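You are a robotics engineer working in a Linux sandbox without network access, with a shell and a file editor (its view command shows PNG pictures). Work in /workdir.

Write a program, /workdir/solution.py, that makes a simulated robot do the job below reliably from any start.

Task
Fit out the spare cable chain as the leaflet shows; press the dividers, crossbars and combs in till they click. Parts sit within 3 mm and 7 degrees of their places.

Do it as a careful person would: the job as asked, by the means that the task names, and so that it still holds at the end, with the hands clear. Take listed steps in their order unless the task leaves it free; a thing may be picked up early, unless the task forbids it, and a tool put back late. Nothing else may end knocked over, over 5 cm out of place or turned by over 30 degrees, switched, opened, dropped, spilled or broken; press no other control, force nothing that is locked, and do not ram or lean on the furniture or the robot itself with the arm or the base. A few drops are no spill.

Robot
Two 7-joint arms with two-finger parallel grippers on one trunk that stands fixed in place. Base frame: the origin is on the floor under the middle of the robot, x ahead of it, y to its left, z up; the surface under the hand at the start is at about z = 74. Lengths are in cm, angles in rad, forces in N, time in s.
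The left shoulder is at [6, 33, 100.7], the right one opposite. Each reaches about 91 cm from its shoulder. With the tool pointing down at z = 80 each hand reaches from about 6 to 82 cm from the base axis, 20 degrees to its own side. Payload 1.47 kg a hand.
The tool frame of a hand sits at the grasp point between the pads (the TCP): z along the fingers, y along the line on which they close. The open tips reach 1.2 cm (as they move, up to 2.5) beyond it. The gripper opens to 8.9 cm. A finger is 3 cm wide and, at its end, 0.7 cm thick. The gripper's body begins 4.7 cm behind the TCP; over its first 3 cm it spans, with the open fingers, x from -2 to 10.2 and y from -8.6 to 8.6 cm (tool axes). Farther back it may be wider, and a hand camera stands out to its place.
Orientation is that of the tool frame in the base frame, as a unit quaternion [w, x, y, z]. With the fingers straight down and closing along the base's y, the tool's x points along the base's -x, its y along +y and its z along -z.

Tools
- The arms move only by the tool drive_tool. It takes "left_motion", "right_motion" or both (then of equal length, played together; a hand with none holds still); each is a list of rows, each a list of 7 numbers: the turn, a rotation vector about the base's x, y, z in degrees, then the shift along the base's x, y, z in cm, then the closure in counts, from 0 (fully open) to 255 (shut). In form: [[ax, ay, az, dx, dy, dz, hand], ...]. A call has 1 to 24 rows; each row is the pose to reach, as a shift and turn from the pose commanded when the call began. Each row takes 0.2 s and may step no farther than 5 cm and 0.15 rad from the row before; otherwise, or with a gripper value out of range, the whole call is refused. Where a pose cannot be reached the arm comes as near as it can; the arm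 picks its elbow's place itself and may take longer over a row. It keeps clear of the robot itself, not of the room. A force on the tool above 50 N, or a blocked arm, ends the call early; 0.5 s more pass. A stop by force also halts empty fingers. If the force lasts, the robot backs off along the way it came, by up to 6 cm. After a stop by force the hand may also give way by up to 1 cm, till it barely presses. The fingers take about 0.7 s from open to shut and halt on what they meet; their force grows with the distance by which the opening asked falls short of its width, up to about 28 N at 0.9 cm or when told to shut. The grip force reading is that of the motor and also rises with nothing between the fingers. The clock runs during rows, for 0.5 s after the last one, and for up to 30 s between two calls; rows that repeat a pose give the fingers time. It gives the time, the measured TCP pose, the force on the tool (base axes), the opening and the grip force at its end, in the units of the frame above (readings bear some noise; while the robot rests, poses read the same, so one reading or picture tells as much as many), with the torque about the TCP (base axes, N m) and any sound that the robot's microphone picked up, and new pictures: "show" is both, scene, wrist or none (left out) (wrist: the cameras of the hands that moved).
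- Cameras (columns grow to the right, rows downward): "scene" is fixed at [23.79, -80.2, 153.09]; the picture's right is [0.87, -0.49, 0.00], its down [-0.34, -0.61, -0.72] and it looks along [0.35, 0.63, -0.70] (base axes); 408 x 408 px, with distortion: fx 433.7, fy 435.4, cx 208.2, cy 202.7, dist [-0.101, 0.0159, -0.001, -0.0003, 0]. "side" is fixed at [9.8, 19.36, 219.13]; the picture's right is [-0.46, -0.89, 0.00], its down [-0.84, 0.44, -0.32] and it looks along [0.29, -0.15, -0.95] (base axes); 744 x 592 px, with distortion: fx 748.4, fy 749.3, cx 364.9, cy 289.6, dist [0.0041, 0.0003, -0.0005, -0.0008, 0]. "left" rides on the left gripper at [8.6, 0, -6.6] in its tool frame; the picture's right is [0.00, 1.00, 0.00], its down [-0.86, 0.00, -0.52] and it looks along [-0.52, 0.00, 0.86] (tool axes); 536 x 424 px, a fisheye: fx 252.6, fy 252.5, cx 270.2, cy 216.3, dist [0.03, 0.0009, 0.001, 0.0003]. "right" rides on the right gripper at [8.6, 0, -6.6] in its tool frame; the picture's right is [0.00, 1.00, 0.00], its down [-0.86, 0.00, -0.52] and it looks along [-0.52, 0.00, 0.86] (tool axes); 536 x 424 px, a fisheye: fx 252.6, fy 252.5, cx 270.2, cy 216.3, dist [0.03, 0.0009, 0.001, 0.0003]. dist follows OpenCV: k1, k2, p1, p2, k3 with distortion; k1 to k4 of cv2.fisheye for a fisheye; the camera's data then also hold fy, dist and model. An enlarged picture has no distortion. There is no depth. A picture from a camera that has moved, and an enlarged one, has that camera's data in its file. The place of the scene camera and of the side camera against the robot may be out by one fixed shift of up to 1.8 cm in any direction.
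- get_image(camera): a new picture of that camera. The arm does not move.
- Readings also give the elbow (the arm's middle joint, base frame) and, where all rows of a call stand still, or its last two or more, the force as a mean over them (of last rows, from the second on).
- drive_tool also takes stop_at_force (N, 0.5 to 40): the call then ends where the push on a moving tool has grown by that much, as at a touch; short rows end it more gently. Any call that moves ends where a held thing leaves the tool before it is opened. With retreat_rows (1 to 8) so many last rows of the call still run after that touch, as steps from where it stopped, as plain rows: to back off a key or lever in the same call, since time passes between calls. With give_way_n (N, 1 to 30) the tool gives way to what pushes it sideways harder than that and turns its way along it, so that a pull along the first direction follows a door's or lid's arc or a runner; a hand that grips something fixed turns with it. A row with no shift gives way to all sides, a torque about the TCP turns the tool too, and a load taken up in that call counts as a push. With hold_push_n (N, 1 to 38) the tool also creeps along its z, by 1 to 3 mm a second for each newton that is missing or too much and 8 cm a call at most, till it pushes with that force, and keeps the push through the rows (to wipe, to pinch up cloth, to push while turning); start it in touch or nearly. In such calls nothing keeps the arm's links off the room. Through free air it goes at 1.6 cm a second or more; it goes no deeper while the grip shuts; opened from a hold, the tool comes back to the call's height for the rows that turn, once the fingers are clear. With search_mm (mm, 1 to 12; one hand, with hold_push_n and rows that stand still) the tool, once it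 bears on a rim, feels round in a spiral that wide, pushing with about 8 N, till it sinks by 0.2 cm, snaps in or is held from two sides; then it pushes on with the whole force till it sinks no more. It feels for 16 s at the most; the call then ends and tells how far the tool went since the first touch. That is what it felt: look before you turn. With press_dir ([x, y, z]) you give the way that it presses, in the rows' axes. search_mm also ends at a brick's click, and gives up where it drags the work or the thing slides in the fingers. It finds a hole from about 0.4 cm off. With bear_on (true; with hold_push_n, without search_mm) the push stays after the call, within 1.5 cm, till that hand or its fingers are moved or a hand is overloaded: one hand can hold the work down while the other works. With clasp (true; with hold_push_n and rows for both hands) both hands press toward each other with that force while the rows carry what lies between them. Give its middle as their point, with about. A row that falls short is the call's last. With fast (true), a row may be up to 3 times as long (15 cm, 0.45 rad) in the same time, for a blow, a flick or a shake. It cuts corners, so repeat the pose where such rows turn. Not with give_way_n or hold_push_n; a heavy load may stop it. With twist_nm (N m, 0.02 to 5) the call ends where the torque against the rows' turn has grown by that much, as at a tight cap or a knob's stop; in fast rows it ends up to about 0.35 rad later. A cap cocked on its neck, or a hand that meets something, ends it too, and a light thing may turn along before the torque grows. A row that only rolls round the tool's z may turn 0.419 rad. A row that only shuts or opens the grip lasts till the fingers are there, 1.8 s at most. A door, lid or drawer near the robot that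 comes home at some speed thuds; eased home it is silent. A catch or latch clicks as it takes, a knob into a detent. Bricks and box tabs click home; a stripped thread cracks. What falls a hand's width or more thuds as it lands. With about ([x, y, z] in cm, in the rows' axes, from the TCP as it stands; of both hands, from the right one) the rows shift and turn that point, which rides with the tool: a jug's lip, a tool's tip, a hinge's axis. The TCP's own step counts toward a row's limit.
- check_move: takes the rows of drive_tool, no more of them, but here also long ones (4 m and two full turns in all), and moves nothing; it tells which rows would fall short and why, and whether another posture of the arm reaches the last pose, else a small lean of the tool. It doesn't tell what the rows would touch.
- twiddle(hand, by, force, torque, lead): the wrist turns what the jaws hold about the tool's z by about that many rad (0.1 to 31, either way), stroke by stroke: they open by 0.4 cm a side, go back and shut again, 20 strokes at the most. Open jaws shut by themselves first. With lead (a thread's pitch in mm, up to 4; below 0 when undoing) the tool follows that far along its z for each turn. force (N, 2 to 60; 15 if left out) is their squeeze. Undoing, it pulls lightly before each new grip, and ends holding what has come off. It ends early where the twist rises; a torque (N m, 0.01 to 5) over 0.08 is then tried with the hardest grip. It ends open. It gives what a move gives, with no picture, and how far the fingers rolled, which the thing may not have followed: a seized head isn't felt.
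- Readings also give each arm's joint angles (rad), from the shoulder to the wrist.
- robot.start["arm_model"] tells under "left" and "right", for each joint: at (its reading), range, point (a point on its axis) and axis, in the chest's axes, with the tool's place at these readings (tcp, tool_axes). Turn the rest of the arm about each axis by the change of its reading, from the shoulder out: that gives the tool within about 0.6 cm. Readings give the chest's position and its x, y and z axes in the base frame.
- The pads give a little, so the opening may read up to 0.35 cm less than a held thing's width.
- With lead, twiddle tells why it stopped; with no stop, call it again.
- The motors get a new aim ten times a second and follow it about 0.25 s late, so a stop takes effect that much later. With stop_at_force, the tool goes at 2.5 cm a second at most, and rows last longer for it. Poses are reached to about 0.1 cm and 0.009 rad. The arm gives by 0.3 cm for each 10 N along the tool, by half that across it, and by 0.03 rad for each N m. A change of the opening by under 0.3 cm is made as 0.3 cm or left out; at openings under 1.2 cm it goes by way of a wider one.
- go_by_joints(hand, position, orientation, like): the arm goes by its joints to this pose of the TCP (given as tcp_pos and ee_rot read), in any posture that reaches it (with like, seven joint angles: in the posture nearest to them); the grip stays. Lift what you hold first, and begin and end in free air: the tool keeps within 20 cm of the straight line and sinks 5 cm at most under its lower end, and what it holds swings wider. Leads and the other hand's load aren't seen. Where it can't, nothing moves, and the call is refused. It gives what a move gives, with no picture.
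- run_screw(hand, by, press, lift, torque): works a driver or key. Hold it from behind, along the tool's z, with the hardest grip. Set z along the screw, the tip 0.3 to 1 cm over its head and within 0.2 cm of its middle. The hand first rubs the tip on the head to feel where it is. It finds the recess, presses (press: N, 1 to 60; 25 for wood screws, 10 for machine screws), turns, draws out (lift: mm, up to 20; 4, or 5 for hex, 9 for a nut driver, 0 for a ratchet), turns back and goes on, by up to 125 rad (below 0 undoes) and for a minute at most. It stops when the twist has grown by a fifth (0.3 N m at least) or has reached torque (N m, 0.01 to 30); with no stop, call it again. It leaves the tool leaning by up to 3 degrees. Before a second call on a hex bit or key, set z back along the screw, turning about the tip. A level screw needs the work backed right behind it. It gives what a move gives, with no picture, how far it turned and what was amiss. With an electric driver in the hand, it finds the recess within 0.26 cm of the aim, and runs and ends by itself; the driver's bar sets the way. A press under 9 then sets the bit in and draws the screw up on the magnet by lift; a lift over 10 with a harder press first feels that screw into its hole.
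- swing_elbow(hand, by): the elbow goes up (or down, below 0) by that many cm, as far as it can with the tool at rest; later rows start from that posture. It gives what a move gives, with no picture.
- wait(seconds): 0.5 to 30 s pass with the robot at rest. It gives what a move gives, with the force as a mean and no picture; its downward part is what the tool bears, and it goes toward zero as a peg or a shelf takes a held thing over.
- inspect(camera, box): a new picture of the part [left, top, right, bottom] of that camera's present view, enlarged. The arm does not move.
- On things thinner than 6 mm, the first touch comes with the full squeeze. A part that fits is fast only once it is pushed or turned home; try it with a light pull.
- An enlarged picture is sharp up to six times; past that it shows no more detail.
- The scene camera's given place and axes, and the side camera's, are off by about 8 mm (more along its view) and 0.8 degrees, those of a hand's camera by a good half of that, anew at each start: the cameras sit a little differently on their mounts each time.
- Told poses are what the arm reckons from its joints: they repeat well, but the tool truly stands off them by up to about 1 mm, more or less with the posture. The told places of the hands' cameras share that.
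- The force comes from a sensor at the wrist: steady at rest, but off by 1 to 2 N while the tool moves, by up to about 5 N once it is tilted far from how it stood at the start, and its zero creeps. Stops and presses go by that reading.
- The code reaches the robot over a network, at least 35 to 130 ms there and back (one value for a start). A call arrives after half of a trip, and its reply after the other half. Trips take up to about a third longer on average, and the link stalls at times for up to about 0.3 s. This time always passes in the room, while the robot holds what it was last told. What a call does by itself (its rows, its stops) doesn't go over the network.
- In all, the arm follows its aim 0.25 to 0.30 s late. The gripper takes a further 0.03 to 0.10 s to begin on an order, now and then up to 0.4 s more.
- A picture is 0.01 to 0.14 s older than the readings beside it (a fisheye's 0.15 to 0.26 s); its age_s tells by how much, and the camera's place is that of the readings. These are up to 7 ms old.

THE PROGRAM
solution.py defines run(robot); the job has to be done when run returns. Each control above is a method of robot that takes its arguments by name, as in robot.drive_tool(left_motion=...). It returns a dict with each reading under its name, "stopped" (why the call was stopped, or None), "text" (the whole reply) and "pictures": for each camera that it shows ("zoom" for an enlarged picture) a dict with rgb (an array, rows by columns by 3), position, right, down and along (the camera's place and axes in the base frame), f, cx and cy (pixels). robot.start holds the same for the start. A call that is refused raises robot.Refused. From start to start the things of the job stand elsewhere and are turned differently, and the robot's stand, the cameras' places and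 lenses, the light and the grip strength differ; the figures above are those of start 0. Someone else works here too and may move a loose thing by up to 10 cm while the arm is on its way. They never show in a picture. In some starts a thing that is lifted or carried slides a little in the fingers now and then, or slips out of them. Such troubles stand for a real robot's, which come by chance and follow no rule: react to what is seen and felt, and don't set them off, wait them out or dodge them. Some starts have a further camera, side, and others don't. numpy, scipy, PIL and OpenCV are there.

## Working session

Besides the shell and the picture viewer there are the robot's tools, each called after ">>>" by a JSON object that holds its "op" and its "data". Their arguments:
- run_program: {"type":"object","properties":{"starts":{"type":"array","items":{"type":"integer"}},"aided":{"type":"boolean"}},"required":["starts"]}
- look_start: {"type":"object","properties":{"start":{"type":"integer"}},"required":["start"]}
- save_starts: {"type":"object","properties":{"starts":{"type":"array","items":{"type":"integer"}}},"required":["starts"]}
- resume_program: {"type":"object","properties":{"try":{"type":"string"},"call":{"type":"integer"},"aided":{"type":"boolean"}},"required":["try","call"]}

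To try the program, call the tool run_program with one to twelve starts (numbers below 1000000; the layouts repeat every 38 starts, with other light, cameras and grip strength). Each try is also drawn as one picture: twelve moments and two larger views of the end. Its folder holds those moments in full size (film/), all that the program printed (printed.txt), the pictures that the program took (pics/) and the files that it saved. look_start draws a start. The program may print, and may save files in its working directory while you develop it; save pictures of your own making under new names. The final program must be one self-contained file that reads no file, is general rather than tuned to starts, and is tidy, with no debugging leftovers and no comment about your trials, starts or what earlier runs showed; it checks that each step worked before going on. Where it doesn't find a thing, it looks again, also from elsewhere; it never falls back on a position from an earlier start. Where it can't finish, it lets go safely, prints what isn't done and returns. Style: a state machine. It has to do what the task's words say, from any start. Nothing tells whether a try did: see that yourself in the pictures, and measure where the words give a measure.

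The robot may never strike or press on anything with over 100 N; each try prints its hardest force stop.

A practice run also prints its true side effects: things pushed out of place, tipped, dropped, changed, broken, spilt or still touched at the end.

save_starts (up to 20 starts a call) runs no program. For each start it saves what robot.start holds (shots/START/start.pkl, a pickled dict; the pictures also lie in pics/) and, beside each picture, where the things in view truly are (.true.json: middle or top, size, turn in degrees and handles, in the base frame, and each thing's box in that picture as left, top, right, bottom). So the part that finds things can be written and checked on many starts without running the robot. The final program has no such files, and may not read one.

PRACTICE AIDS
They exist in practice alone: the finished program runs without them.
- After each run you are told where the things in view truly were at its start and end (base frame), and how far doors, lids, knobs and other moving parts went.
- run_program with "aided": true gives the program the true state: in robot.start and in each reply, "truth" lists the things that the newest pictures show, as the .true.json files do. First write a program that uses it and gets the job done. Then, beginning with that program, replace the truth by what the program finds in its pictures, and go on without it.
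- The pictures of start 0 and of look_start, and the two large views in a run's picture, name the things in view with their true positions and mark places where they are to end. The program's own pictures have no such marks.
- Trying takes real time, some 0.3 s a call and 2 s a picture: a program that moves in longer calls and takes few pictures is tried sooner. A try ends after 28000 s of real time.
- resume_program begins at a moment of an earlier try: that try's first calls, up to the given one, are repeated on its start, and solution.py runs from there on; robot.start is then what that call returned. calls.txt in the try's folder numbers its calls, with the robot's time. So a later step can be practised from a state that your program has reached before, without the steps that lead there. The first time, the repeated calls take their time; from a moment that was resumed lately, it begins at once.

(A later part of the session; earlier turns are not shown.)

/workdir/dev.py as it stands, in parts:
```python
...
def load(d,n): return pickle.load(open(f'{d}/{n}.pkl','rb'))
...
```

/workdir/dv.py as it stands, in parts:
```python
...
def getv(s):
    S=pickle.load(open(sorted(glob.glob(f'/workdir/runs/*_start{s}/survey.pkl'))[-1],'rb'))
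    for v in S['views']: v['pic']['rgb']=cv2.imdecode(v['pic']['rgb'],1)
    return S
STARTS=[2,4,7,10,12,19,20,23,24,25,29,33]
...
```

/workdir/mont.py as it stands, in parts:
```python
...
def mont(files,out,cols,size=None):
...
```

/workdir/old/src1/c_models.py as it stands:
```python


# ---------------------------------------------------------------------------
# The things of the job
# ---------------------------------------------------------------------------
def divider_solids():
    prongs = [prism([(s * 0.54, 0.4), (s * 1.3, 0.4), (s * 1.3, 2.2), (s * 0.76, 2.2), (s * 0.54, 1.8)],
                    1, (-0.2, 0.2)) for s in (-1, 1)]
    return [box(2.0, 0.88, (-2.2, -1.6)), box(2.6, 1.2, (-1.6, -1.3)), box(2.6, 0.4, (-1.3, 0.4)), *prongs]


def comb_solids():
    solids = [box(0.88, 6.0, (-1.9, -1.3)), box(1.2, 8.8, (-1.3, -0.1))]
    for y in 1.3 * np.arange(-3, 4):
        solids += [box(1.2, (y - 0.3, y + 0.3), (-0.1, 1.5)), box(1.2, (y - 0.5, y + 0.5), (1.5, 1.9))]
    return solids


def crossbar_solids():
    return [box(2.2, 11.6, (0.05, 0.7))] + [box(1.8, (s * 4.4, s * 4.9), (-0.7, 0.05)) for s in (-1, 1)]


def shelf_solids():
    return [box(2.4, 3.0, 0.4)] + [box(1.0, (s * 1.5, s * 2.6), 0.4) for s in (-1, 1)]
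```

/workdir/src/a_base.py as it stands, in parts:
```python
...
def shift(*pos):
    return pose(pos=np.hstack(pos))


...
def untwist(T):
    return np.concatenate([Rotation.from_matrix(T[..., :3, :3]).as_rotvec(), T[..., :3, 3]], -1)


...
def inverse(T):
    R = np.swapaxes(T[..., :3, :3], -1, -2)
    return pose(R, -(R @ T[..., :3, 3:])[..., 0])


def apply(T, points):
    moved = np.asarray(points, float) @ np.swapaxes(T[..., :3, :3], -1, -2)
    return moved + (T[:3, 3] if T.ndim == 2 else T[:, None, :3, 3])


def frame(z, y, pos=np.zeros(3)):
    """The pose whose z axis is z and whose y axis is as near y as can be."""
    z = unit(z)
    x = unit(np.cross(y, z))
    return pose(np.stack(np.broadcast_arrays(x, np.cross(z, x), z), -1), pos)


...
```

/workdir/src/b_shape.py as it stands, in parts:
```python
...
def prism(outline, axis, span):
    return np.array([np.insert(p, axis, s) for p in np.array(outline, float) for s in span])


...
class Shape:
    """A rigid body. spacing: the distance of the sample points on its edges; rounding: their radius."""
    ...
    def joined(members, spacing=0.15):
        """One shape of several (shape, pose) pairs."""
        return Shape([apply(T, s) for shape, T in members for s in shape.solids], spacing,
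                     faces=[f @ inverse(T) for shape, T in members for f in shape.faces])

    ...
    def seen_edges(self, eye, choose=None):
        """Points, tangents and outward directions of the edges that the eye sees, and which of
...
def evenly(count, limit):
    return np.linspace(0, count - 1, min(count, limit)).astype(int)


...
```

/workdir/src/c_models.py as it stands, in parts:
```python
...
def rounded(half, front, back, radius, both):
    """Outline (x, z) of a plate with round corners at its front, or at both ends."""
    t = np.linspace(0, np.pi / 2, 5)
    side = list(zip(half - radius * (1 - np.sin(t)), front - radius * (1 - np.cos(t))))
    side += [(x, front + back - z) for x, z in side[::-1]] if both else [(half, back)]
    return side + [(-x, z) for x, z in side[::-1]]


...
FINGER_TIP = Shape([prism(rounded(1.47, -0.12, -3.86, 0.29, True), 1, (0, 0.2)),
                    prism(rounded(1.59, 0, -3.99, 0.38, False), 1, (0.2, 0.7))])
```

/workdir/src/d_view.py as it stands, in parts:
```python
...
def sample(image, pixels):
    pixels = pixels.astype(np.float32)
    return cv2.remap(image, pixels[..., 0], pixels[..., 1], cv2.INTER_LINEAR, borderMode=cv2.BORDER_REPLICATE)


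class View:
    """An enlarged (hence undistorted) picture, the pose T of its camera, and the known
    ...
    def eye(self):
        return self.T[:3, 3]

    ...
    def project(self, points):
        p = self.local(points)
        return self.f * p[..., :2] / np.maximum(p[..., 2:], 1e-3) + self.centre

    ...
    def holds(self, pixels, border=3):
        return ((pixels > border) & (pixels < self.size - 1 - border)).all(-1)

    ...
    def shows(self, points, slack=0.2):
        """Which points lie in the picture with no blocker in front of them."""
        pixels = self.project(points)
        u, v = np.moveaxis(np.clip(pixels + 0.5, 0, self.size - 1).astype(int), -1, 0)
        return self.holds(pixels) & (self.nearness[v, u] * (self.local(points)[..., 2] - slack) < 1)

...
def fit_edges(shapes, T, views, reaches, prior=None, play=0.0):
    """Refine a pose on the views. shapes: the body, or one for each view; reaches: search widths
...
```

```bash
cd /workdir && cat dv.py fing.py collect.py kin0.py lib1.py lib2.py
```

```text
import glob,pickle,json,time,os,sys
os.environ['OMP_NUM_THREADS']=os.environ['OPENBLAS_NUM_THREADS']='1'
for _f in sorted(glob.glob('/workdir/src/*.py')): exec(compile(open(_f).read(),_f,'exec'))
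np.set_printoptions(precision=3,suppress=True,linewidth=200)
from mont import mont
def getv(s):
    S=pickle.load(open(sorted(glob.glob(f'/workdir/runs/*_start{s}/survey.pkl'))[-1],'rb'))
    for v in S['views']: v['pic']['rgb']=cv2.imdecode(v['pic']['rgb'],1)
    return S
STARTS=[2,4,7,10,12,19,20,23,24,25,29,33]
def overlay(v,items,gamma=.7,scale=1):
    im=np.ascontiguousarray((255*(v.rgb/255)**gamma).astype(np.uint8)[...,::-1])
    if scale!=1: im=cv2.resize(im,None,fx=scale,fy=scale,interpolation=cv2.INTER_CUBIC)
    for sh,T in items:
        p,n,o=edge_samples(sh,T,v,3000)
        for u,oo in zip(v.project(apply(T,p)),o):
            u=np.round((u+.5)*scale-.5).astype(int); im[u[1],u[0]]=(0,255,0) if oo else (0,0,255)
            if scale>2: im[u[1]:u[1]+2,u[0]:u[0]+2]=(0,255,0) if oo else (0,0,255)
    return im
def bind(solids,pts):
    C=np.vstack(solids); off=np.cumsum([0]+[len(s) for s in solids])
    I=np.array([(off[k]+i,off[k]+j) for k,s in enumerate(solids) for i,j in itertools.combinations(range(len(s)),2)])
    A=C[I[:,0]];B=C[I[:,1]];D=B-A;L=(D*D).sum(1)+1e-12
    t=((pts[:,None]-A)*D).sum(2)/L
    d=np.linalg.norm(pts[:,None]-A-np.clip(t,0,1)[...,None]*D,axis=2)+1e-5*np.sqrt(L)
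    k=d.argmin(1); t=t[np.arange(len(k)),k]
    base=A[k]+t[:,None]*D[k]
    return I[k],t,pts-base
exec(open('/workdir/dv.py').read())
def rounded(hw,z1,z0,r,back,n=5):
    a=np.linspace(0,np.pi/2,n)
    pts=[(hw-r+r*np.sin(t),z1-r+r*np.cos(t)) for t in a]
    pts+=[(hw-r+r*np.cos(t),z0+r-r*np.sin(t)) for t in a] if back else [(hw,z0)]
    return pts+[(-x,z) for x,z in pts[::-1]]
def fingers(p,w):
    zt=np.sqrt(30.25-(w/2-.8985)**2)-2.984; S=[]
    for s in(-1,1):
        y=lambda a,b:(s*(w/2+a+p['y0']),s*(w/2+b+p['y0']))
        S.append(prism(rounded(p['pw'],zt-p['pz'],zt-p['pl'],p['pr'],True),1,y(0,p['pt'])))
        S.append(prism(rounded(p['w'],zt,zt-p['l'],p['r'],False),1,y(p['pt'],p['t'])))
        S.append(box(2*p['rw'],y(p['t'],p['rt']),(zt-p['l'],zt-p['rz'])))
    return S
P=dict(y0=0,pw=1.5,pz=.1,pl=3.9,pr=.35,pt=.2,w=1.6,l=4.,r=.45,t=.7,rw=.78,rt=1.39,rz=1.1)
M0=frame([-.517,0,.856],[-.856,0,-.517],[8.6,0,-6.6])
def fingerviews(S,h):
    V=[]
    for d in S['views']:
        if d['kind']=='f' and d['hand']==h and d['w']>1:
            p=d['pic']; v=View(p['rgb'],p['f'],(p['cx'],p['cy']),M0); v.w=d['w']; V.append(v)
    return V
def coarse(V,P):
    g=np.stack(np.meshgrid(*[np.arange(-1.2,1.21,.1)]*3),-1).reshape(-1,3); tot=0
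    for v in V:
        sh=Shape(fingers(P,v.w),.3); p,t,ac,o=sh.seen_edges(v.eye); k=o&(p[:,2]>-1.0); p,ac=p[k],ac[k]
        gr=v.rgb.mean(2); dark=cv2.GaussianBlur((gr<np.percentile(gr,85)*.45).astype(np.float32),(0,0),4)
        tot=tot+(sample(dark,v.project(p-.1*ac+g[:,None]))-sample(dark,v.project(p+.1*ac+g[:,None]))).sum(1)
    return g[tot.argmax()]
if __name__=='__main__':
    sets=[]
    for s in (2,4,7,10,12,19):
        S=getv(s)
        for h in HANDS:
            V=fingerviews(S,h); T=shift(coarse(V,P)); sets.append([V,T]); print(s,h,T[:3,3],[v.w for v in V])
    free=list(P)
    for reach in (.15,.1,.06,.04,.03,.02,.02):
        data=[]
        for i,(V,T) in enumerate(sets):
            for v in V:
                sol=fingers(P,v.w); sh=Shape(sol,.08); pts,nr,ol=edge_samples(sh,T,v,300)
                px=v.project(apply(T,pts)); w=max(2,reach*v.f/11); off,st=find_edges(v,px,nr,w)
                k=st>.5; data.append((i,v,bind(sol,pts[k]),nr[k],(px+nr*off[:,None])[k],w))
        def res(x):
            Q={k:P[k]+x[j] for j,k in enumerate(free)}; Ts=[T@twist(y) for (V,T),y in zip(sets,x[len(free):].reshape(-1,6))]; r=[]; c={}
            for i,v,(I,t,e),nr,tg,w in data:
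                K=c.setdefault(v.w,None)
                if K is None: K=c[v.w]=np.vstack(fingers(Q,v.w))
                m=((tg-v.project(apply(Ts[i],K[I[:,0]]*(1-t[:,None])+K[I[:,1]]*t[:,None])))*nr).sum(1)/(.3*w); r.append(m/np.sqrt(1+m*m))
            return np.concatenate(r+[x[:len(free)]/.05])
        x=np.zeros(len(free)+6*len(sets))
        for it in range(2):
            r0=res(x); J=np.array([(res(x+1e-5*e)-r0)/1e-5 for e in np.eye(len(x))]).T; x=x-np.linalg.solve(J.T@J+1e-3*np.eye(len(x)),J.T@r0)
        P={k:P[k]+x[j] for j,k in enumerate(free)}
        for st,y in zip(sets,x[len(free):].reshape(-1,6)): st[1]=st[1]@twist(y)
    print({k:round(float(v),3) for k,v in P.items()},np.median(np.abs(r0))*.3*2)
    for V,T in sets: print(np.degrees(untwist(T)[:3]),T[:3,3])
    V,T=sets[1]; mont([overlay(v,[(Shape(fingers(P,v.w),.03),T)],.5) for v in V],'v/a.png',3)
exec(open('/workdir/lib2.py').read())
def run(robot):
    x=E3(robot); out=[]; truth={}
    def spot(h,cx,cy):
        s=1 if h=='left' else -1
        T=turn(Z,180)@turn(Y,31.1)@DOWN; T[:3,3]=np.array([cx,cy*s,114])-T[:3,:3]@CAMP; return T
    def snap(h,box,kind,k):
        r=robot.inspect(camera=h,box=box); p=dict(r['pictures']['zoom']); p['rgb']=cv2.imencode('.png',p['rgb'])[1]
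        for t in r.get('truth') or []: truth[(t['name'],tuple(t.get('centre',())))]=t
        out.append(dict(pic=p,hand=h,kind=kind,k=k,T=x.T(h),w=x.last[h+'_width'],q=x.q(h),box=box))
    x.go('right',spot('right',74,50))
    for h in HANDS:
        for k,(cx,cy) in enumerate(((74,50),(72,12),(45,12),(43,42))):
            x.go(h,spot(h,cx,cy))
            for g in ((255,180,90,0) if k==0 else (0,)):
                x.jaws(h,g)
                if k: continue
                if g==0: snap(h,[120,250,250,380],'f',k); snap(h,[290,250,420,380],'f',k)
                else: snap(h,[180,215,360,395] if g<150 else [200,240,340,380],'f',k)
            for u in (185,355):
                for v in (131,286): snap(h,[u-95,v-95,u+95,v+95],'t',k)
    pickle.dump(dict(views=out,truth=list(truth.values()),start={k:v for k,v in robot.start.items()}),open('survey.pkl','wb'))
exec(open('/workdir/old/src1/a_base.py').read())
class Kinematics:
    def __init__(self, model, chest):
        self.at=np.array(model['at']); self.low,self.high=np.array(model['range']).T
        self.points=apply(chest,model['point']); self.axes=unit(model['axis'])@chest[:3,:3].T
        a=np.array(model['tool_axes'])
        self.tool=chest@frame(a[2],a[1],model['tcp'])
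        K=np.array([np.cross(np.eye(3),a) for a in self.axes]); self.K=K; self.KK=K@K
    def forward(self,q):
        q=np.atleast_2d(q)-self.at; n=len(q)
        R=np.tile(np.eye(3),(n,1,1)); t=np.zeros((n,3)); P=np.empty((n,7,3)); A=np.empty((n,7,3))
        steps=np.eye(3)+np.sin(q)[...,None,None]*self.K+(1-np.cos(q))[...,None,None]*self.KK
        for j in range(7):
            P[:,j]=R@self.points[j]+t; A[:,j]=R@self.axes[j]
            R=R@steps[:,j]; t=P[:,j]-R@self.points[j]
        T=np.tile(np.eye(4),(n,1,1)); T[:,:3,:3]=R@self.tool[:3,:3]; T[:,:3,3]=R@self.tool[:3,3]+t
        return T,P,A
    def solve(self,goals,q,steps=40,rest=None):
        goals=np.asarray(goals).reshape(-1,4,4); q=np.array(np.broadcast_to(q,(len(goals),7)))
        for i in range(steps):
            T,P,A=self.forward(q)
            e=np.c_[(goals[:,:3,3]-T[:,:3,3])/30,Rotation.from_matrix(goals[:,:3,:3]@T[:,:3,:3].transpose(0,2,1)).as_rotvec()]
            J=np.concatenate([np.cross(A,T[:,None,:3,3]-P)/30,A],2).transpose(0,2,1)
            Ji=J.transpose(0,2,1)@np.linalg.inv(J@J.transpose(0,2,1)+1e-3*np.eye(6))
            d=(Ji@e[...,None])[...,0]
            if rest is not None and i<steps-6:
                g=0.3*(rest-q)*np.array([.3,.3,1,.3,.6,.3,.2]); d+=g-(Ji@J@g[...,None])[...,0]
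            d/=np.maximum(1,np.abs(d).max(1,keepdims=True)/0.5)
            q=np.clip(q+d,self.low+.05,self.high-.05)
        return q,np.linalg.norm(e,axis=1)<.004
def kins(st):
    ch=pose(np.array(st['chest axes']).T,st['chest position'])
    return {h:Kinematics(st['arm_model'][h],ch) for h in HANDS}
exec(open('/workdir/kin0.py').read())
import pickle,time
np.set_printoptions(precision=2,suppress=True,linewidth=200)
def tcp(l,h):
    q=l[h+'_ee_rot']; return pose(Rotation.from_quat([*q[1:],q[0]]).as_matrix(),l[h+'_tcp_pos'])
def toq(T):
    q=Rotation.from_matrix(T[:3,:3]).as_quat(); return [float(q[3]),*map(float,q[:3])]
REST=np.array([0,0,0,1.8,0,1.2,0.])
CAMP=np.array([8.6,0,-6.6]); CAMA=np.array([-0.517,0,0.856])
class Ex:
    def __init__(s,robot):
        s.r=robot; s.last=robot.start; s.grip={'left':0,'right':0}; s.n=0; s.K=kins(pickle.load(open('/workdir/shots/0/start.pkl','rb')))
    def T(s,h): return tcp(s.last,h)
    def q(s,h): return np.array(s.last[h+'_joint angles'])
    def ik(s,h,T):
        seeds=np.array([REST+[a,0.3,0,0,0,0,b] for a in(-.8,0,.8) for b in (-2.3,0,2.3)])
        q,ok=s.K[h].solve([T]*len(seeds),seeds,60,REST)
        if not ok.any(): return None
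        q=q[ok]; c=(((q-REST)*[.3,.3,1,.3,.6,.3,.2])**2).sum(1)
        return q[c.argmin()]
    def go(s,h,T):
        q=s.ik(h,T)
        if q is None: print('no ik',T[:3,3]); return False
        t0=time.time(); r0=s.last['time_s']
        try: s.last=s.r.go_by_joints(hand=h,position=T[:3,3].tolist(),orientation=toq(T),like=q.tolist())
        except s.r.Refused as e: print('refused',e); return False
        print('go',h,T[:3,3],'err',np.array(gap(T,s.T(h))),'q',q,'dq',s.q(h)-q,s.last['stopped'],'%.1f %.1f'%(time.time()-t0,s.last['time_s']-r0))
        return True
    def move(s,h,T,grip=None,step=4.0,hold=0,show='none',**kw):
        T0=s.T(h)
        if grip is not None: s.grip[h]=grip
        d=T[:3,3]-T0[:3,3]; rv=Rotation.from_matrix(T[:3,:3]@T0[:3,:3].T).as_rotvec()
        n=max(1,int(np.ceil(max(np.linalg.norm(d)/step,np.linalg.norm(rv)/0.14))))
        rows=[[*map(float,np.degrees(rv)*min(1,k/n)),*map(float,d*min(1,k/n)),s.grip[h]] for k in range(1,n+1+hold)]
        t0=time.time(); r0=s.last['time_s']
        s.last=l=s.r.drive_tool(**{h+'_motion':rows},show=show,**kw)
        print('mv',h,T[:3,3],'at',s.T(h)[:3,3],'ang %.2f'%gap(T,s.T(h))[1],'q',s.q(h),'F',l[h+'_force'],'w',l[h+'_width'],'gf',l[h+'_grip_force'],l['stopped'],'%.1f %.1f'%(time.time()-t0,l['time_s']-r0))
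        return l
    def jaws(s,h,g):
        s.grip[h]=g; s.last=l=s.r.drive_tool(**{h+'_motion':[[0,0,0,0,0,0,g]]*2},show='none')
        print('jaws',h,g,'w',l[h+'_width'],'gf',l[h+'_grip_force'],'F',l[h+'_force'],l['stopped'])
    def snap(s,cam,box=None,name=None):
        r=s.r.get_image(camera=cam) if box is None else s.r.inspect(camera=cam,box=[int(b) for b in box])
        p=r['pictures'][cam if box is None else 'zoom']
        name=name or f'p{s.n}'; s.n+=1
        pickle.dump({'pic':p,'cam':cam,'box':box,'truth':r.get('truth'),'last':{k:v for k,v in s.last.items() if k not in('pictures','arm_model')}},open(name+'.pkl','wb'))
        return p
    def look(s,h,P,yaw,pitch,dist,half,name):
        T=turn(Z,yaw)@turn(Y,31.1-pitch)@DOWN
        T[:3,3]=np.array(P)-T[:3,:3]@(CAMA*dist+CAMP)
        if not s.go(h,T): return
        s.move(h,s.T(h),hold=1)
        r=min(210,252*np.arctan(half/dist))
        return s.snap(h,[270-r,216-r,270+r,216+r],name)
exec(open('/workdir/lib1.py').read())
import sys; sys.path.insert(0,'/workdir')
PIXEL_ORIGIN=0.0
for _f in ['b_shape','c_models','d_view']: exec(open(f'/workdir/old/src1/{_f}.py').read())
_,TC,C13,_=pickle.load(open('/workdir/chain13.pkl','rb'))
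CH=TC[0]@shift(0,0,-0.29)
DIV=Shape(divider_solids(),.1,.05); COMB=Shape(comb_solids(),.15,.05); BAR=Shape(crossbar_solids(),.2,.06); SH=Shape(shelf_solids(),.12,.04)
def cnt(w): return int(np.clip(round((8.89-w)/0.035),0,255))
class E2(Ex):
    def fine(s,h,T,tol=.025,n=5):
        for i in range(n):
            d,a=gap(T,s.T(h))
            if d<tol and a<.25: break
            s.move(h,T,hold=0)
    def txt(s): print('   TXT',[l for l in s.last['text'].split('\n') if not any(l.startswith(k) for k in('left_','right_','chest','time_s','truth'))])
    def zoom(s,h,P,half,name=None):
        cam=s.T(h)@pose(np.c_[[0,1,0],[-.856,0,-.517],[-.517,0,.856]],CAMP)@C13[h]
        p=apply(inverse(cam),P); r=np.hypot(p[0],p[1]); th=np.arctan2(r,p[2]); th*=1+.03*th*th
        u=np.array([270,216])+252.6*th*p[:2]/r; R=max(45,252*np.arctan(half/np.linalg.norm(p)))
        return View(s.snap(h,[u[0]-R,u[1]-R,u[0]+R,u[1]+R],name),C13[h])
LOG=open('log.txt','w')
def log(*a): print(*a,file=LOG,flush=True)
class E3(E2):
    def __init__(s,r):
        super().__init__(r); s.aim={h:s.T(h) for h in HANDS}
    def go(s,h,T):
        q=s.ik(h,T)
        if q is None: raise Exception('no ik %s'%T)
        s.last=s.r.go_by_joints(hand=h,position=T[:3,3].tolist(),orientation=toq(T),like=q.tolist()); s.aim[h]=T
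        log('go',h,T[:3,3],'err',np.array(gap(T,s.T(h))),'q',s.q(h),s.last['stopped'])
    def move(s,h,T,grip=None,step=4.0,hold=0,ref=None,**kw):
        T0=s.aim[h]
        if grip is not None: s.grip[h]=grip
        d=T[:3,3]-T0[:3,3]; rv=Rotation.from_matrix(T[:3,:3]@T0[:3,:3].T).as_rotvec()
        n=max(1,int(np.ceil(max(np.linalg.norm(d)/step,np.linalg.norm(rv)/0.14))))
        rows=[[*map(float,np.degrees(rv)*min(1,k/n)),*map(float,d*min(1,k/n)),s.grip[h]] for k in range(1,n+1+hold)]
        s.last=l=s.r.drive_tool(**{h+'_motion':rows},show='none',**kw)
        s.aim[h]=T
        if l['stopped']: s.aim[h]=blend(T0,T,(s.T(h)[:3,3]-T0[:3,3])@d/max(d@d,1e-9))
        e=(s.T(h)[:3,3]-(T if ref is None else ref)[:3,3])*10
        log('mv',h,'err',e,'F',l[h+'_force'],'w',l[h+'_width'],kw,(l['stopped'] or '')[:60],[t for t in l['text'].split('\n') if not any(t.startswith(k) for k in('left','right','chest','time_s','truth','stopped'))])
        return l
    def jaws(s,h,g):
        s.grip[h]=g; s.last=l=s.r.drive_tool(**{h+'_motion':[[0,0,0,0,0,0,g]]*2},show='none')
        log('jaws',h,g,'w',l[h+'_width'],'gf',l[h+'_grip_force'],'F',l['left_force'],l['right_force'],l['stopped'],[t for t in l['text'].split('\n') if t.startswith('heard')])
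    def held(s,h,sh,G,half,name):
        P=s.T(h)@inverse(G); v=s.zoom(h,P[:3,3],half,name); f=fit_edges(sh,P,[v],[.4,.3,.2,.1,.05,.03]); G2=inverse(f.T)@s.T(h)
        t=untwist(inverse(P)@f.T); log('held',name,np.degrees(t[:3]),t[3:]*10,'%.2f'%f.score); return G2
```

View /workdir/start0/pics/000_side.png

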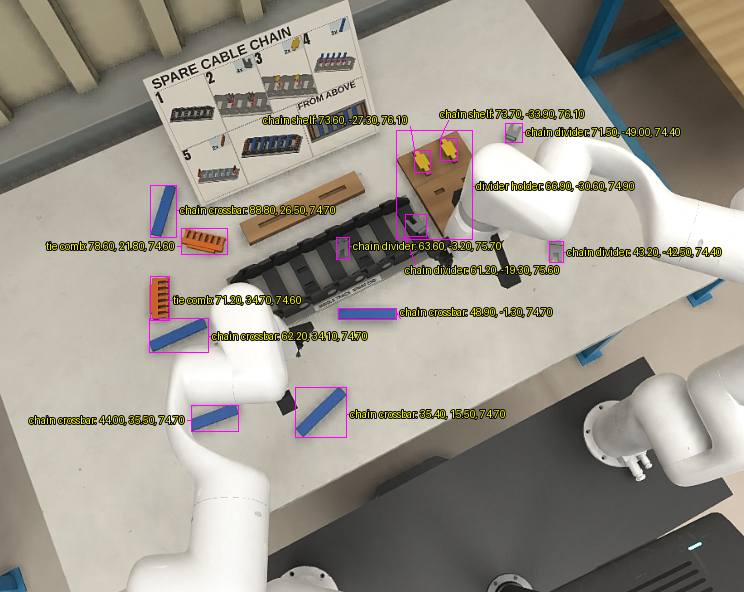

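```bash
cd /workdir && cat mont.py && cat > t.py <<'E'
exec(open('dv.py').read())
S=getv(23)
V=[v for v in S['views'] if v['kind']=='t']
ims=[cv2.resize(v['pic']['rgb'][...,::-1],None,fx=.42,fy=.42,interpolation=cv2.INTER_AREA) for v in V]
mont(ims,'v/a.png',8)
for t in S['truth']: print(t['name'],t.get('centre'),t.get('size'),{k:v for k,v in t.items() if k not in('name','centre','size','box','boxes')})
E
python t.py
```

```text
import cv2,numpy as np,sys
def mont(files,out,cols,size=None):
    ims=[]
    for f in files:
        im=cv2.imread(f) if isinstance(f,str) else f
        if size: im=cv2.resize(im,size,interpolation=cv2.INTER_AREA)
        ims.append(im)
    h=max(i.shape[0] for i in ims);w=max(i.shape[1] for i in ims)
    rows=(len(ims)+cols-1)//cols
    M=np.zeros((rows*h,cols*w,3),np.uint8)
    for k,i in enumerate(ims):
        M[k//cols*h:k//cols*h+i.shape[0],k%cols*w:k%cols*w+i.shape[1]]=i
    cv2.imwrite(out,M)
if __name__=='__main__':
    mont(sys.argv[3:],sys.argv[1],int(sys.argv[2]))
chain shelf [66.8, -24.2, 76.1] [2.4, 5.2, 0.4] {'yaw': -90.0, 'tilt': 0, 'foot_top_z': [75.9, 76.3]}
chain shelf [66.8, -30.8, 76.1] [2.4, 5.2, 0.4] {'yaw': -90.0, 'tilt': 0, 'foot_top_z': [75.9, 76.3]}
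chain divider [41.1, -0.6, 74.4] [2.6, 1.2, 4.4] {'yaw': 16.0, 'tilt': 97, 'foot_top_z': [73.6, 75.3]}
chain divider [71.8, -41.6, 74.4] [2.6, 1.2, 4.4] {'yaw': 99.0, 'tilt': 97, 'foot_top_z': [73.6, 75.3]}
chain divider [56.2, 0.7, 75.4] [2.6, 1.2, 4.4] {'yaw': 82.0, 'tilt': 97, 'foot_top_z': [74.0, 76.8]}
chain divider [76.0, -7.4, 74.4] [2.6, 1.2, 4.4] {'yaw': -65.0, 'tilt': 97, 'foot_top_z': [73.6, 75.3]}
chain crossbar [35.1, 22.4, 74.7] [2.2, 11.6, 1.4] {'yaw': 74.0, 'tilt': 0, 'foot_top_z': [74.0, 75.4]}
chain crossbar [65.9, 33.1, 74.7] [2.2, 11.6, 1.4] {'yaw': -108.0, 'tilt': 0, 'foot_top_z': [74.0, 75.4]}
chain crossbar [54.1, 45.6, 74.7] [2.2, 11.6, 1.4] {'yaw': -49.0, 'tilt': 0, 'foot_top_z': [74.0, 75.4]}
chain crossbar [65.2, 19.8, 74.7] [2.2, 11.6, 1.4] {'yaw': -4.0, 'tilt': 0, 'foot_top_z': [74.0, 75.4]}
chain crossbar [39.2, 40.6, 74.7] [2.2, 11.6, 1.4] {'yaw': 12.0, 'tilt': 0, 'foot_top_z': [74.0, 75.4]}
tie comb [72.7, -14.3, 74.6] [1.2, 8.8, 3.8] {'yaw': 62.0, 'tilt': 90, 'foot_top_z': [74.0, 75.2]}
tie comb [67.6, 20.7, 75.6] [1.2, 8.8, 3.8] {'yaw': -4.0, 'tilt': 74, 'foot_top_z': [73.8, 77.4]}
divider holder [60.0, -27.5, 74.9] [15.0, 21.0, 1.9] {'yaw': -90.0, 'tilt': 0, 'foot_top_z': [74.0, 75.9]}
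comb holder [71.0, 5.0, 74.8] [27.0, 5.0, 1.7] {'yaw': -90.0, 'tilt': 0, 'foot_top_z': [74.0, 75.7]}
cable chain leaflet [90.1, 4.6, 87.3] [42.0, 19.3, 26.5] {'yaw': -90.0, 'tilt': 0, 'foot_top_z': [74.0, 100.5]}
```

View /workdir/v/a.png

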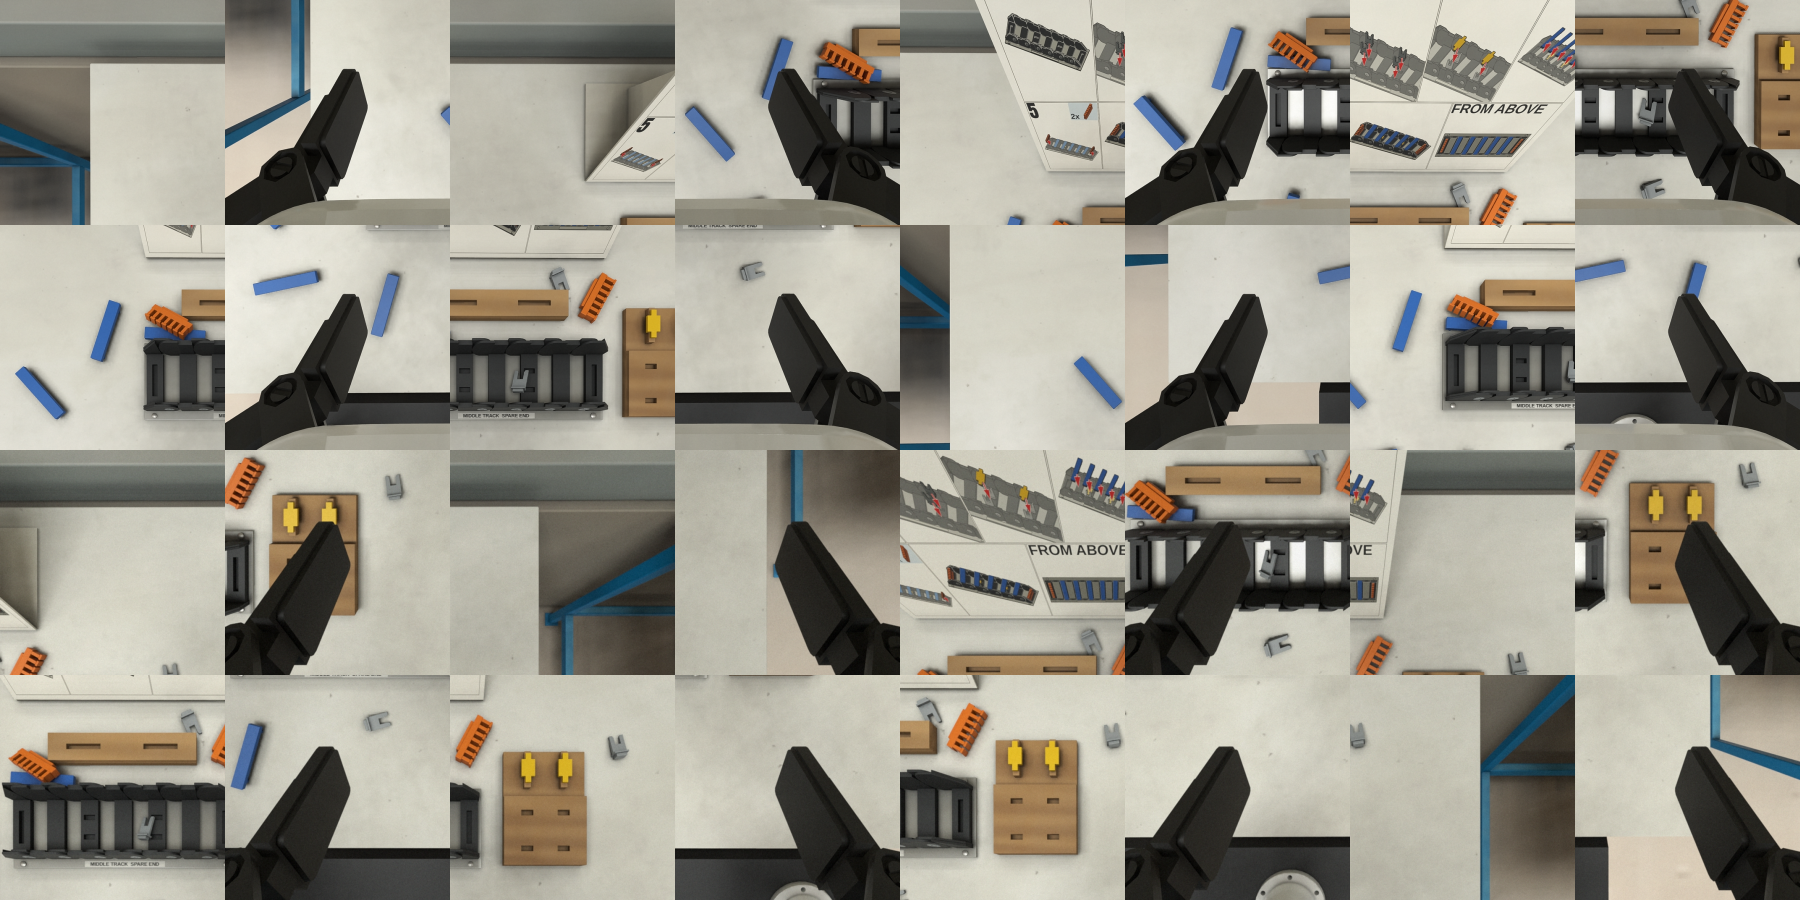

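```bash
cd /workdir && cat > t.py <<'E'
exec(open('dv.py').read())
for s in range(38):
    T={}
    for f in glob.glob(f'shots/{s}/pics/*.true.json'):
        j=json.load(open(f)); j=j if isinstance(j,list) else j.get('things',j)
        for t in j: T[t['name']]=t
    g=lambda n:(T[n]['centre'],T[n]['yaw']) if n in T else None
    print(s,g('comb holder'),g('cable chain leaflet'),T.get('cable chain leaflet',{}).get('size'),g('divider holder'))
st=pickle.load(open('shots/0/start.pkl','rb')); print(np.array(st['arm_model']['left']['range']).T); print(np.array(st['arm_model']['right']['range']).T); print(np.array(st['arm_model']['left']['point']), st['arm_model']['left']['tcp'])
E
python t.py
```

```text
0 None None None ([66.9, -30.6, 74.9], -90.0)
1 None None None ([57.6, -28.5, 74.9], -106.0)
2 ([76.0, 15.0, 74.8], -90.0) None None None
3 ([71.0, 10.0, 74.8], -90.0) None None ([60.0, -22.5, 74.9], -90.0)
4 None None None ([56.4, -26.5, 74.9], -92.0)
5 ([76.0, -5.0, 74.8], -90.0) None None ([65.0, -37.5, 74.9], -90.0)
6 ([71.0, 0.0, 74.8], -90.0) None None ([60.0, -32.5, 74.9], -90.0)
7 ([71.0, 15.0, 74.8], -90.0) None None ([64.4, -16.7, 74.9], -88.0)
8 ([71.0, 5.0, 74.8], -90.0) None None ([59.5, -24.0, 74.9], -90.0)
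9 None None None ([65.6, -41.9, 74.9], -95.0)
10 None None None ([55.1, -33.0, 74.9], -96.0)
11 ([71.0, 15.0, 74.8], -90.0) None None ([57.1, -22.3, 74.9], -91.0)
12 None None None ([58.0, -29.4, 74.9], -88.0)
13 ([71.0, 0.0, 74.8], -90.0) None None ([62.2, -30.7, 74.9], -95.0)
14 ([71.0, 15.0, 74.8], -90.0) None None ([62.8, -22.1, 74.9], -104.0)
15 None None None ([56.9, -42.2, 74.9], -79.0)
16 None None None None
17 None None None ([62.6, -21.5, 74.9], -94.0)
18 None None None None
19 None None None ([67.0, -42.6, 74.9], -83.0)
20 None None None None
21 None None None ([73.6, -39.3, 74.9], -107.0)
22 None None None ([56.0, -31.2, 74.9], -92.0)
23 ([71.0, 5.0, 74.8], -90.0) None None ([60.0, -27.5, 74.9], -90.0)
24 None None None ([53.8, -26.2, 74.9], -102.0)
25 ([76.0, -5.0, 74.8], -90.0) None None ([67.0, -40.0, 74.9], -98.0)
26 None None None ([67.7, -26.1, 74.9], -92.0)
27 ([76.0, -5.0, 74.8], -90.0) None None ([65.0, -37.5, 74.9], -90.0)
28 None None None None
29 ([71.0, 10.0, 74.8], -90.0) None None ([58.0, -19.3, 74.9], -90.0)
30 ([71.0, 5.0, 74.8], -90.0) None None ([60.0, -27.5, 74.9], -90.0)
31 ([71.0, 10.0, 74.8], -90.0) None None ([65.3, -23.0, 74.9], -91.0)
32 ([71.0, 0.0, 74.8], -90.0) None None ([66.6, -35.5, 74.9], -101.0)
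33 ([76.0, 5.0, 74.8], -90.0) None None ([63.7, -27.2, 74.9], -82.0)
34 None None None None
35 None None None None
36 ([71.0, 5.0, 74.8], -90.0) None None ([53.1, -25.4, 74.9], -82.0)
37 None None None None
[[-3.054 -2.025 -3.054 -0.052 -3.054 -1.658 -3.054]
 [ 3.054  2.059  3.054  3.159  3.054  3.107  3.054]]
[[-3.054 -2.025 -3.054 -0.052 -3.054 -1.658 -3.054]
 [ 3.054  2.059  3.054  3.159  3.054  3.107  3.054]]
[[ 6.   33.    0.  ]
 [ 6.   33.    0.  ]
 [-1.94 39.26 27.5 ]
 [ 2.67 37.45 29.24]
 [34.75 23.36 26.79]
 [34.75 23.36 26.79]
 [41.64 20.16 17.09]] [41.64, 20.15, 2.11]
```

```bash
cd /workdir && cat > t.py <<'E'
exec(open('dv.py').read())
for s in STARTS:
    S=getv(s); T={t['name']:t for t in S['truth']}
    g=lambda n:(T[n]['centre'],T[n]['yaw']) if n in T else None
    print(s,g('comb holder'),g('cable chain leaflet'),T.get('cable chain leaflet',{}).get('size'))
S=getv(23); V=[v for v in S['views'] if v['kind']=='t']
sc=S['start']['pictures']['scene']['rgb'][...,::-1]
mont([cv2.resize(sc,(536,536)),V[2]['pic']['rgb'][...,::-1],V[16]['pic']['rgb'][...,::-1]],'v/a.png',3)
E
python t.py
```

```text
2 ([76.0, 15.0, 74.8], -90.0) ([93.9, 15.4, 87.3], -89.0) [42.0, 19.3, 26.5]
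4 ([71.0, 5.0, 74.8], -90.0) ([88.8, 0.9, 87.3], -98.0) [42.0, 19.3, 26.5]
7 ([71.0, 15.0, 74.8], -90.0) ([88.0, 13.5, 87.3], -85.0) [42.0, 19.3, 26.5]
10 ([71.0, 0.0, 74.8], -90.0) ([90.8, -1.8, 87.3], -86.0) [42.0, 19.3, 26.5]
12 ([76.0, 5.0, 74.8], -90.0) ([92.3, 3.1, 87.3], -91.0) [42.0, 19.3, 26.5]
19 ([71.0, -10.0, 74.8], -90.0) ([91.3, -2.7, 87.3], -87.0) [42.0, 19.3, 26.5]
20 ([76.0, -5.0, 74.8], -90.0) ([94.9, -5.0, 87.3], -90.0) [42.0, 19.3, 26.5]
23 ([71.0, 5.0, 74.8], -90.0) ([90.1, 4.6, 87.3], -90.0) [42.0, 19.3, 26.5]
24 ([76.0, 10.0, 74.8], -90.0) ([95.4, 11.0, 87.3], -91.0) [42.0, 19.3, 26.5]
25 ([76.0, -5.0, 74.8], -90.0) ([94.3, 6.3, 87.3], -83.0) [42.0, 19.3, 26.5]
29 ([71.0, 10.0, 74.8], -90.0) ([91.1, 7.5, 87.3], -87.0) [42.0, 19.3, 26.5]
33 ([76.0, 5.0, 74.8], -90.0) ([93.6, 4.5, 87.3], -86.0) [42.0, 19.3, 26.5]
```

View /workdir/v/a.png

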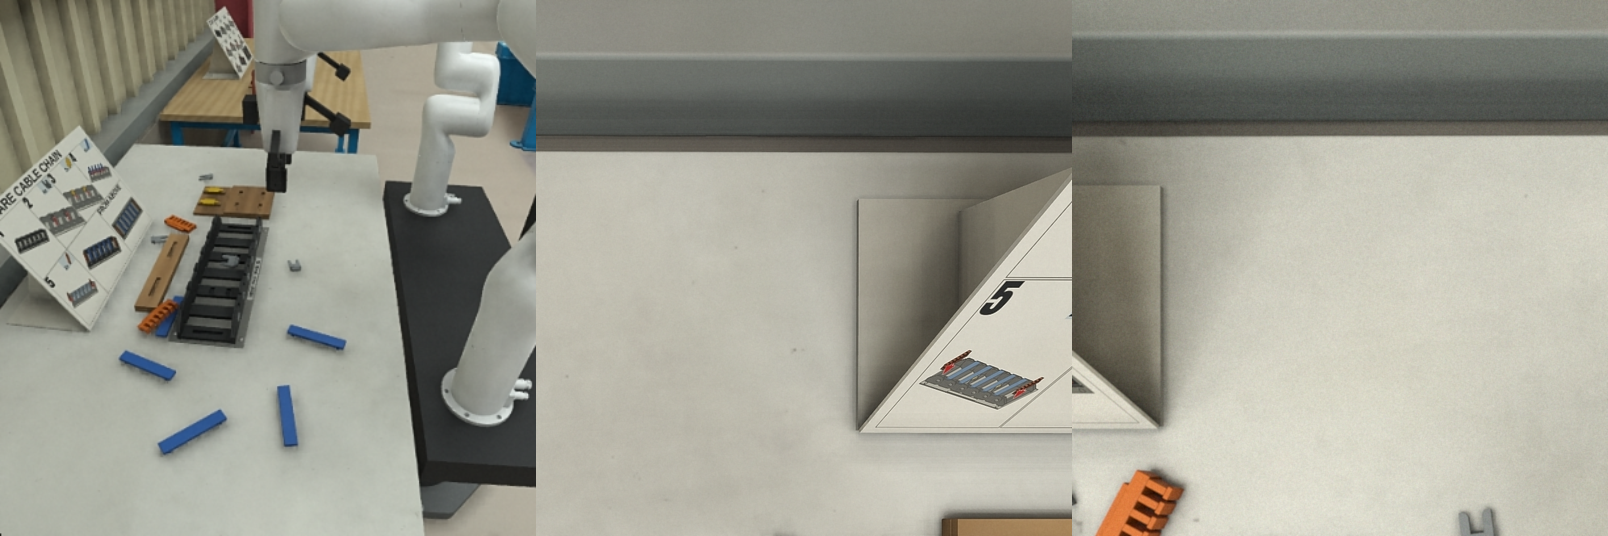

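```bash
cd /workdir && cat >> src/c_models.py <<'E'
LEAFLET = Shape([box(19.3, 42, (0, 0.4)),
                 prism([(-9.65, 0.4), (9.25, 26.5), (9.65, 26.2), (-9.1, 0.4)], 1, (-21, 21))], 0.5)

OPEN = 8.89         # the gripper's widest opening
PER_COUNT = 0.035   # and how much it closes for each count
MOUNT = frame([-0.517, 0, 0.856], [-0.856, 0, -0.517], [8.6, 0, -6.6])      # of a hand's camera, as built
PALM = Shape([np.vstack([box(4.4, 10.4, (-4.7, -4.6)), box(7.4, 10.4, (-15.1, -15))]),
              box((-5.6, 0), 3.4, (-12, -8.3)),
              np.vstack([apply(MOUNT, box(3.2, 3.2, (-3.0, 0.1))), box((2, 4), 3.2, (-15, -11))]),
              prism(5 * np.c_[np.cos(np.arange(8) * np.pi / 4), np.sin(np.arange(8) * np.pi / 4)], 2, (-30, -15))])


def tip_of(opening):
    """How far the finger tips reach beyond the TCP."""
    return np.sqrt(30.25 - (opening / 2 - 0.9) ** 2) - 2.984


@lru_cache(maxsize=32)
def finger_tips(opening):
    side = shift(0, opening / 2, tip_of(opening))
    return Shape.joined([(FINGER_TIP, side), (FINGER_TIP, HALF_TURN @ side)], 0.08)


@lru_cache(maxsize=64)
def fingers(opening):
    """Both fingers with their links."""
    y, z = opening / 2, tip_of(opening)
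    knee = np.array([5.35, -3.9]) + opening * np.array([0.365, -0.3])
    links = [(y + 0.5, z - 3.9), (y + 1.7, z - 3.9), knee + [0, 0.5], knee - [0, 0.9], (5.2, -10), (1.4, -7.5)]
    side = [box(3.18, (y, y + 0.7), (z - 4, z - 0.38)),
            prism(rounded(1.59, z, z - 0.5, 0.38, False), 1, (y, y + 0.7)),
            box(1.58, (y + 0.7, y + 1.39), (z - 4, z - 1.14)),
            box(2.9, (y + 0.5, y + 1.7), (z - 5.1, z - 3.9)),
            prism([(y + 0.5, z - 4.5), (y + 1.7, z - 4.5), (2.6, -7.5), (1.4, -7.5)], 0, (-1.8, 1.8)),
            prism(links, 0, (-0.8, 0.8))]
    return Shape(side + [apply(HALF_TURN, solid) for solid in side])


def gripper(T, opening):
    return [(fingers(round(opening, 1)), T), (PALM, T)]
E
cat >> src/d_view.py <<'E'


def calibrate(views, openings):
    """The true mount of a hand's camera, from views of its fingers at several openings, or None."""
    shapes = [finger_tips(opening) for opening in openings]
    grid = np.stack(np.meshgrid(*[np.arange(-1.5, 1.51, 0.12)] * 3), -1).reshape(-1, 3)
    contrast = np.zeros(len(grid))
    for view, shape in zip(views, shapes):
        points, _, across, outline = shape.seen_edges(view.eye)
        rim = np.flatnonzero(outline & (points[:, 2] > -1))
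        grey = view.rgb.mean(2)
        dark = cv2.GaussianBlur((grey < 0.45 * np.percentile(grey, 85)).astype(np.float32), (0, 0), 4)
        for k in rim[evenly(len(rim), 40)]:
            inside, outside = (sample(dark, view.project(points[k] + s * across[k] + grid[None])) for s in (-0.1, 0.1))
            contrast += (inside - outside)[0]
    fit = fit_edges(shapes, shift(grid[contrast.argmax()]), views, (0.15, 0.1, 0.06, 0.04, 0.03, 0.02, 0.02),
                    (np.eye(4), [0.015] * 3 + [1.0] * 3))
    return inverse(fit.T) @ MOUNT if fit.score > 0.4 else None
E
cat >> dv.py <<'E'
def mounts(S):
    M={}
    for h in HANDS:
        D=[d for d in S['views'] if d['kind']=='f' and d['hand']==h and d['w']>1]
        V=[View(d['pic']['rgb'],d['pic']['f'],(d['pic']['cx'],d['pic']['cy']),MOUNT) for d in D]
        M[h]=calibrate(V,[d['w'] for d in D])
    return M
def tiles(S,M,upper=True):
    V=[]
    for d in S['views']:
        if d['kind']=='t' and (not upper or d['box'][1]<100):
            p=d['pic']; v=View(p['rgb'],p['f'],(p['cx'],p['cy']),d['T']@M[d['hand']],gripper(d['T'],d['w'])); v.hand=d['hand']; V.append(v)
    return V
E
cat > t.py <<'E'
exec(open('dv.py').read())
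rows={}
for s in STARTS:
    S=getv(s); t0=time.time(); M=mounts(S); dt=time.time()-t0
    print(s,[np.r_[np.degrees(untwist(inverse(MOUNT)@M[h])[:3]),untwist(inverse(MOUNT)@M[h])[3:]].round(2) for h in HANDS],'%.2f'%dt)
    V=tiles(S,M)
    for h in HANDS:
        px=np.vstack([v.rgb[::8,::8].reshape(-1,3) for v in V if v.hand==h]).astype(float); g=px.sum(1); white=np.median(px[g>np.median(g)],0)
        for v in V:
            if v.hand!=h: continue
            for t in S['truth']:
                c=np.array(t['centre'])+[0,0,.3]
                if t['name']=='tie comb': c=c
                if 'holder' in t['name']: c=c+[1.5,0,.6]
                u=v.project(c)
                if v.holds(u,8) and v.shows(c[None])[0]:
                    u=u.astype(int); col=np.median(v.rgb[u[1]-3:u[1]+4,u[0]-3:u[0]+4].reshape(-1,3),0)/white
                    rows.setdefault(t['name'],[]).append([np.log(col[0]/col[1]),np.log((col[2]+.01)/col[1]),col.mean()])
        print('  white',white,end='')
    print()
for k,r in rows.items(): print(k,len(r)); print(np.percentile(r,[2,15,50,85,98],axis=0).T)
S=getv(23); V=tiles(S,mounts(S),False); ims=[]
for v in (V[1],V[3],V[5]):
    im=v.rgb[...,::-1].copy(); im[...,2]=np.where(v.nearness>0,200,im[...,2]); ims.append(im)
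mont(ims,'v/a.png',3)
E
python t.py
```

```text
2 [array([ 0.37, -0.1 ,  0.58,  0.22, -0.3 , -0.06]), array([ 1.08, -0.23,  0.28,  0.16,  0.05, -0.16])] 0.50
  white [188. 175. 162.]  white [205. 198. 186.]
4 [array([ 0.32,  0.41, -0.19,  0.22, -0.11, -0.82]), array([-0.25,  0.07,  0.29, -0.16, -0.22,  0.38])] 0.49
  white [212. 198. 186.]  white [172. 170. 160.]
7 [array([ 0.18,  0.09, -0.07,  0.09,  0.5 , -0.47]), array([ 0.4 , -0.07,  0.07,  0.29,  0.11, -1.14])] 0.47
  white [202. 196. 177.]  white [200. 193. 177.]
10 [array([ 0.22, -0.38,  0.01, -0.08,  0.27,  0.54]), array([-0.27, -0.11, -0.01, -0.13, -0.12, -0.98])] 0.50
  white [184. 180. 169.]  white [177. 166. 154.]
12 [array([0.35, 0.19, 0.1 , 0.19, 0.13, 0.13]), array([ 0.09,  0.38,  0.11, -0.54,  0.04,  0.1 ])] 0.48
  white [216. 204. 191.]  white [173. 172. 167.]
19 [array([ 0.18, -0.05, -0.31,  0.26, -0.03, -0.69]), array([ 0.05,  0.09,  0.61, -0.16,  0.27,  0.55])] 0.47
  white [253. 249. 233.]  white [230. 225. 208.]
20 [array([ 0.27,  0.34,  0.17, -0.04, -0.11, -0.25]), array([-0.36, -0.17,  0.14, -0.14, -0.29, -0.74])] 0.49
  white [225. 209. 192.]  white [212. 198. 182.]
23 [array([ 0.2 ,  0.22,  0.05, -0.34,  0.04, -0.47]), array([ 0.3 ,  0.06, -0.  , -0.  ,  0.25,  1.15])] 0.50
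  white [212. 210. 196.]  white [202. 200. 186.]
24 [array([ 0.02, -0.52,  0.  , -0.1 , -0.28,  0.23]), array([ 0.38,  0.18, -0.23,  0.18, -0.5 , -0.41])] 0.45
  white [239. 226. 201.]  white [254. 244. 222.]
25 [array([-0.09, -0.13,  0.11, -0.21, -0.09, -0.5 ]), array([ 0.38, -0.37,  0.27,  0.03,  0.2 , -0.03])] 0.46
  white [211. 222. 211.]  white [224. 222. 207.]
29 [array([ 0.03, -0.66, -0.12,  0.3 , -0.44,  0.09]), array([ 0.57, -0.1 , -0.05,  0.08,  0.08,  0.28])] 0.43
  white [194. 187. 167.]  white [182. 177. 161.]
33 [array([ 0.83, -0.05, -0.35, -0.21, -0.34, -0.8 ]), array([ 0.13,  0.3 , -0.02, -0.22, -0.12, -0.38])] 0.44
  white [209. 203. 192.]  white [231. 223. 208.]
chain crossbar 131
[[-0.655 -0.624 -0.524 -0.441 -0.389]
 [ 0.51   0.541  0.578  0.609  0.624]
 [ 0.421  0.524  0.563  0.599  0.647]]
comb holder 60
[[ 0.213  0.221  0.231  0.243  0.248]
 [-0.331 -0.325 -0.311 -0.3   -0.278]
 [ 0.568  0.601  0.641  0.675  0.704]]
cable chain leaflet 24
[[-0.01  -0.007  0.004  0.011  0.024]
 [-0.021 -0.012 -0.002  0.015  0.026]
 [ 0.451  0.482  0.686  0.819  0.931]]
chain divider 136
[[-0.054 -0.044 -0.035 -0.029 -0.021]
 [ 0.048  0.059  0.069  0.077  0.084]
 [ 0.528  0.647  0.716  0.774  0.842]]
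tie comb 74
[[ 0.553  0.583  0.626  0.651  0.825]
 [-1.249 -0.917 -0.802 -0.627 -0.483]
 [ 0.263  0.512  0.571  0.623  0.682]]
chain shelf 78
[[ 0.126  0.177  0.184  0.192  0.198]
 [-1.536 -1.458 -1.384 -1.122 -0.996]
 [ 0.669  0.69   0.73   0.779  0.829]]
divider holder 33
[[ 0.234  0.239  0.246  0.254  0.264]
 [-0.335 -0.322 -0.314 -0.303 -0.298]
 [ 0.57   0.585  0.61   0.65   0.682]]
```

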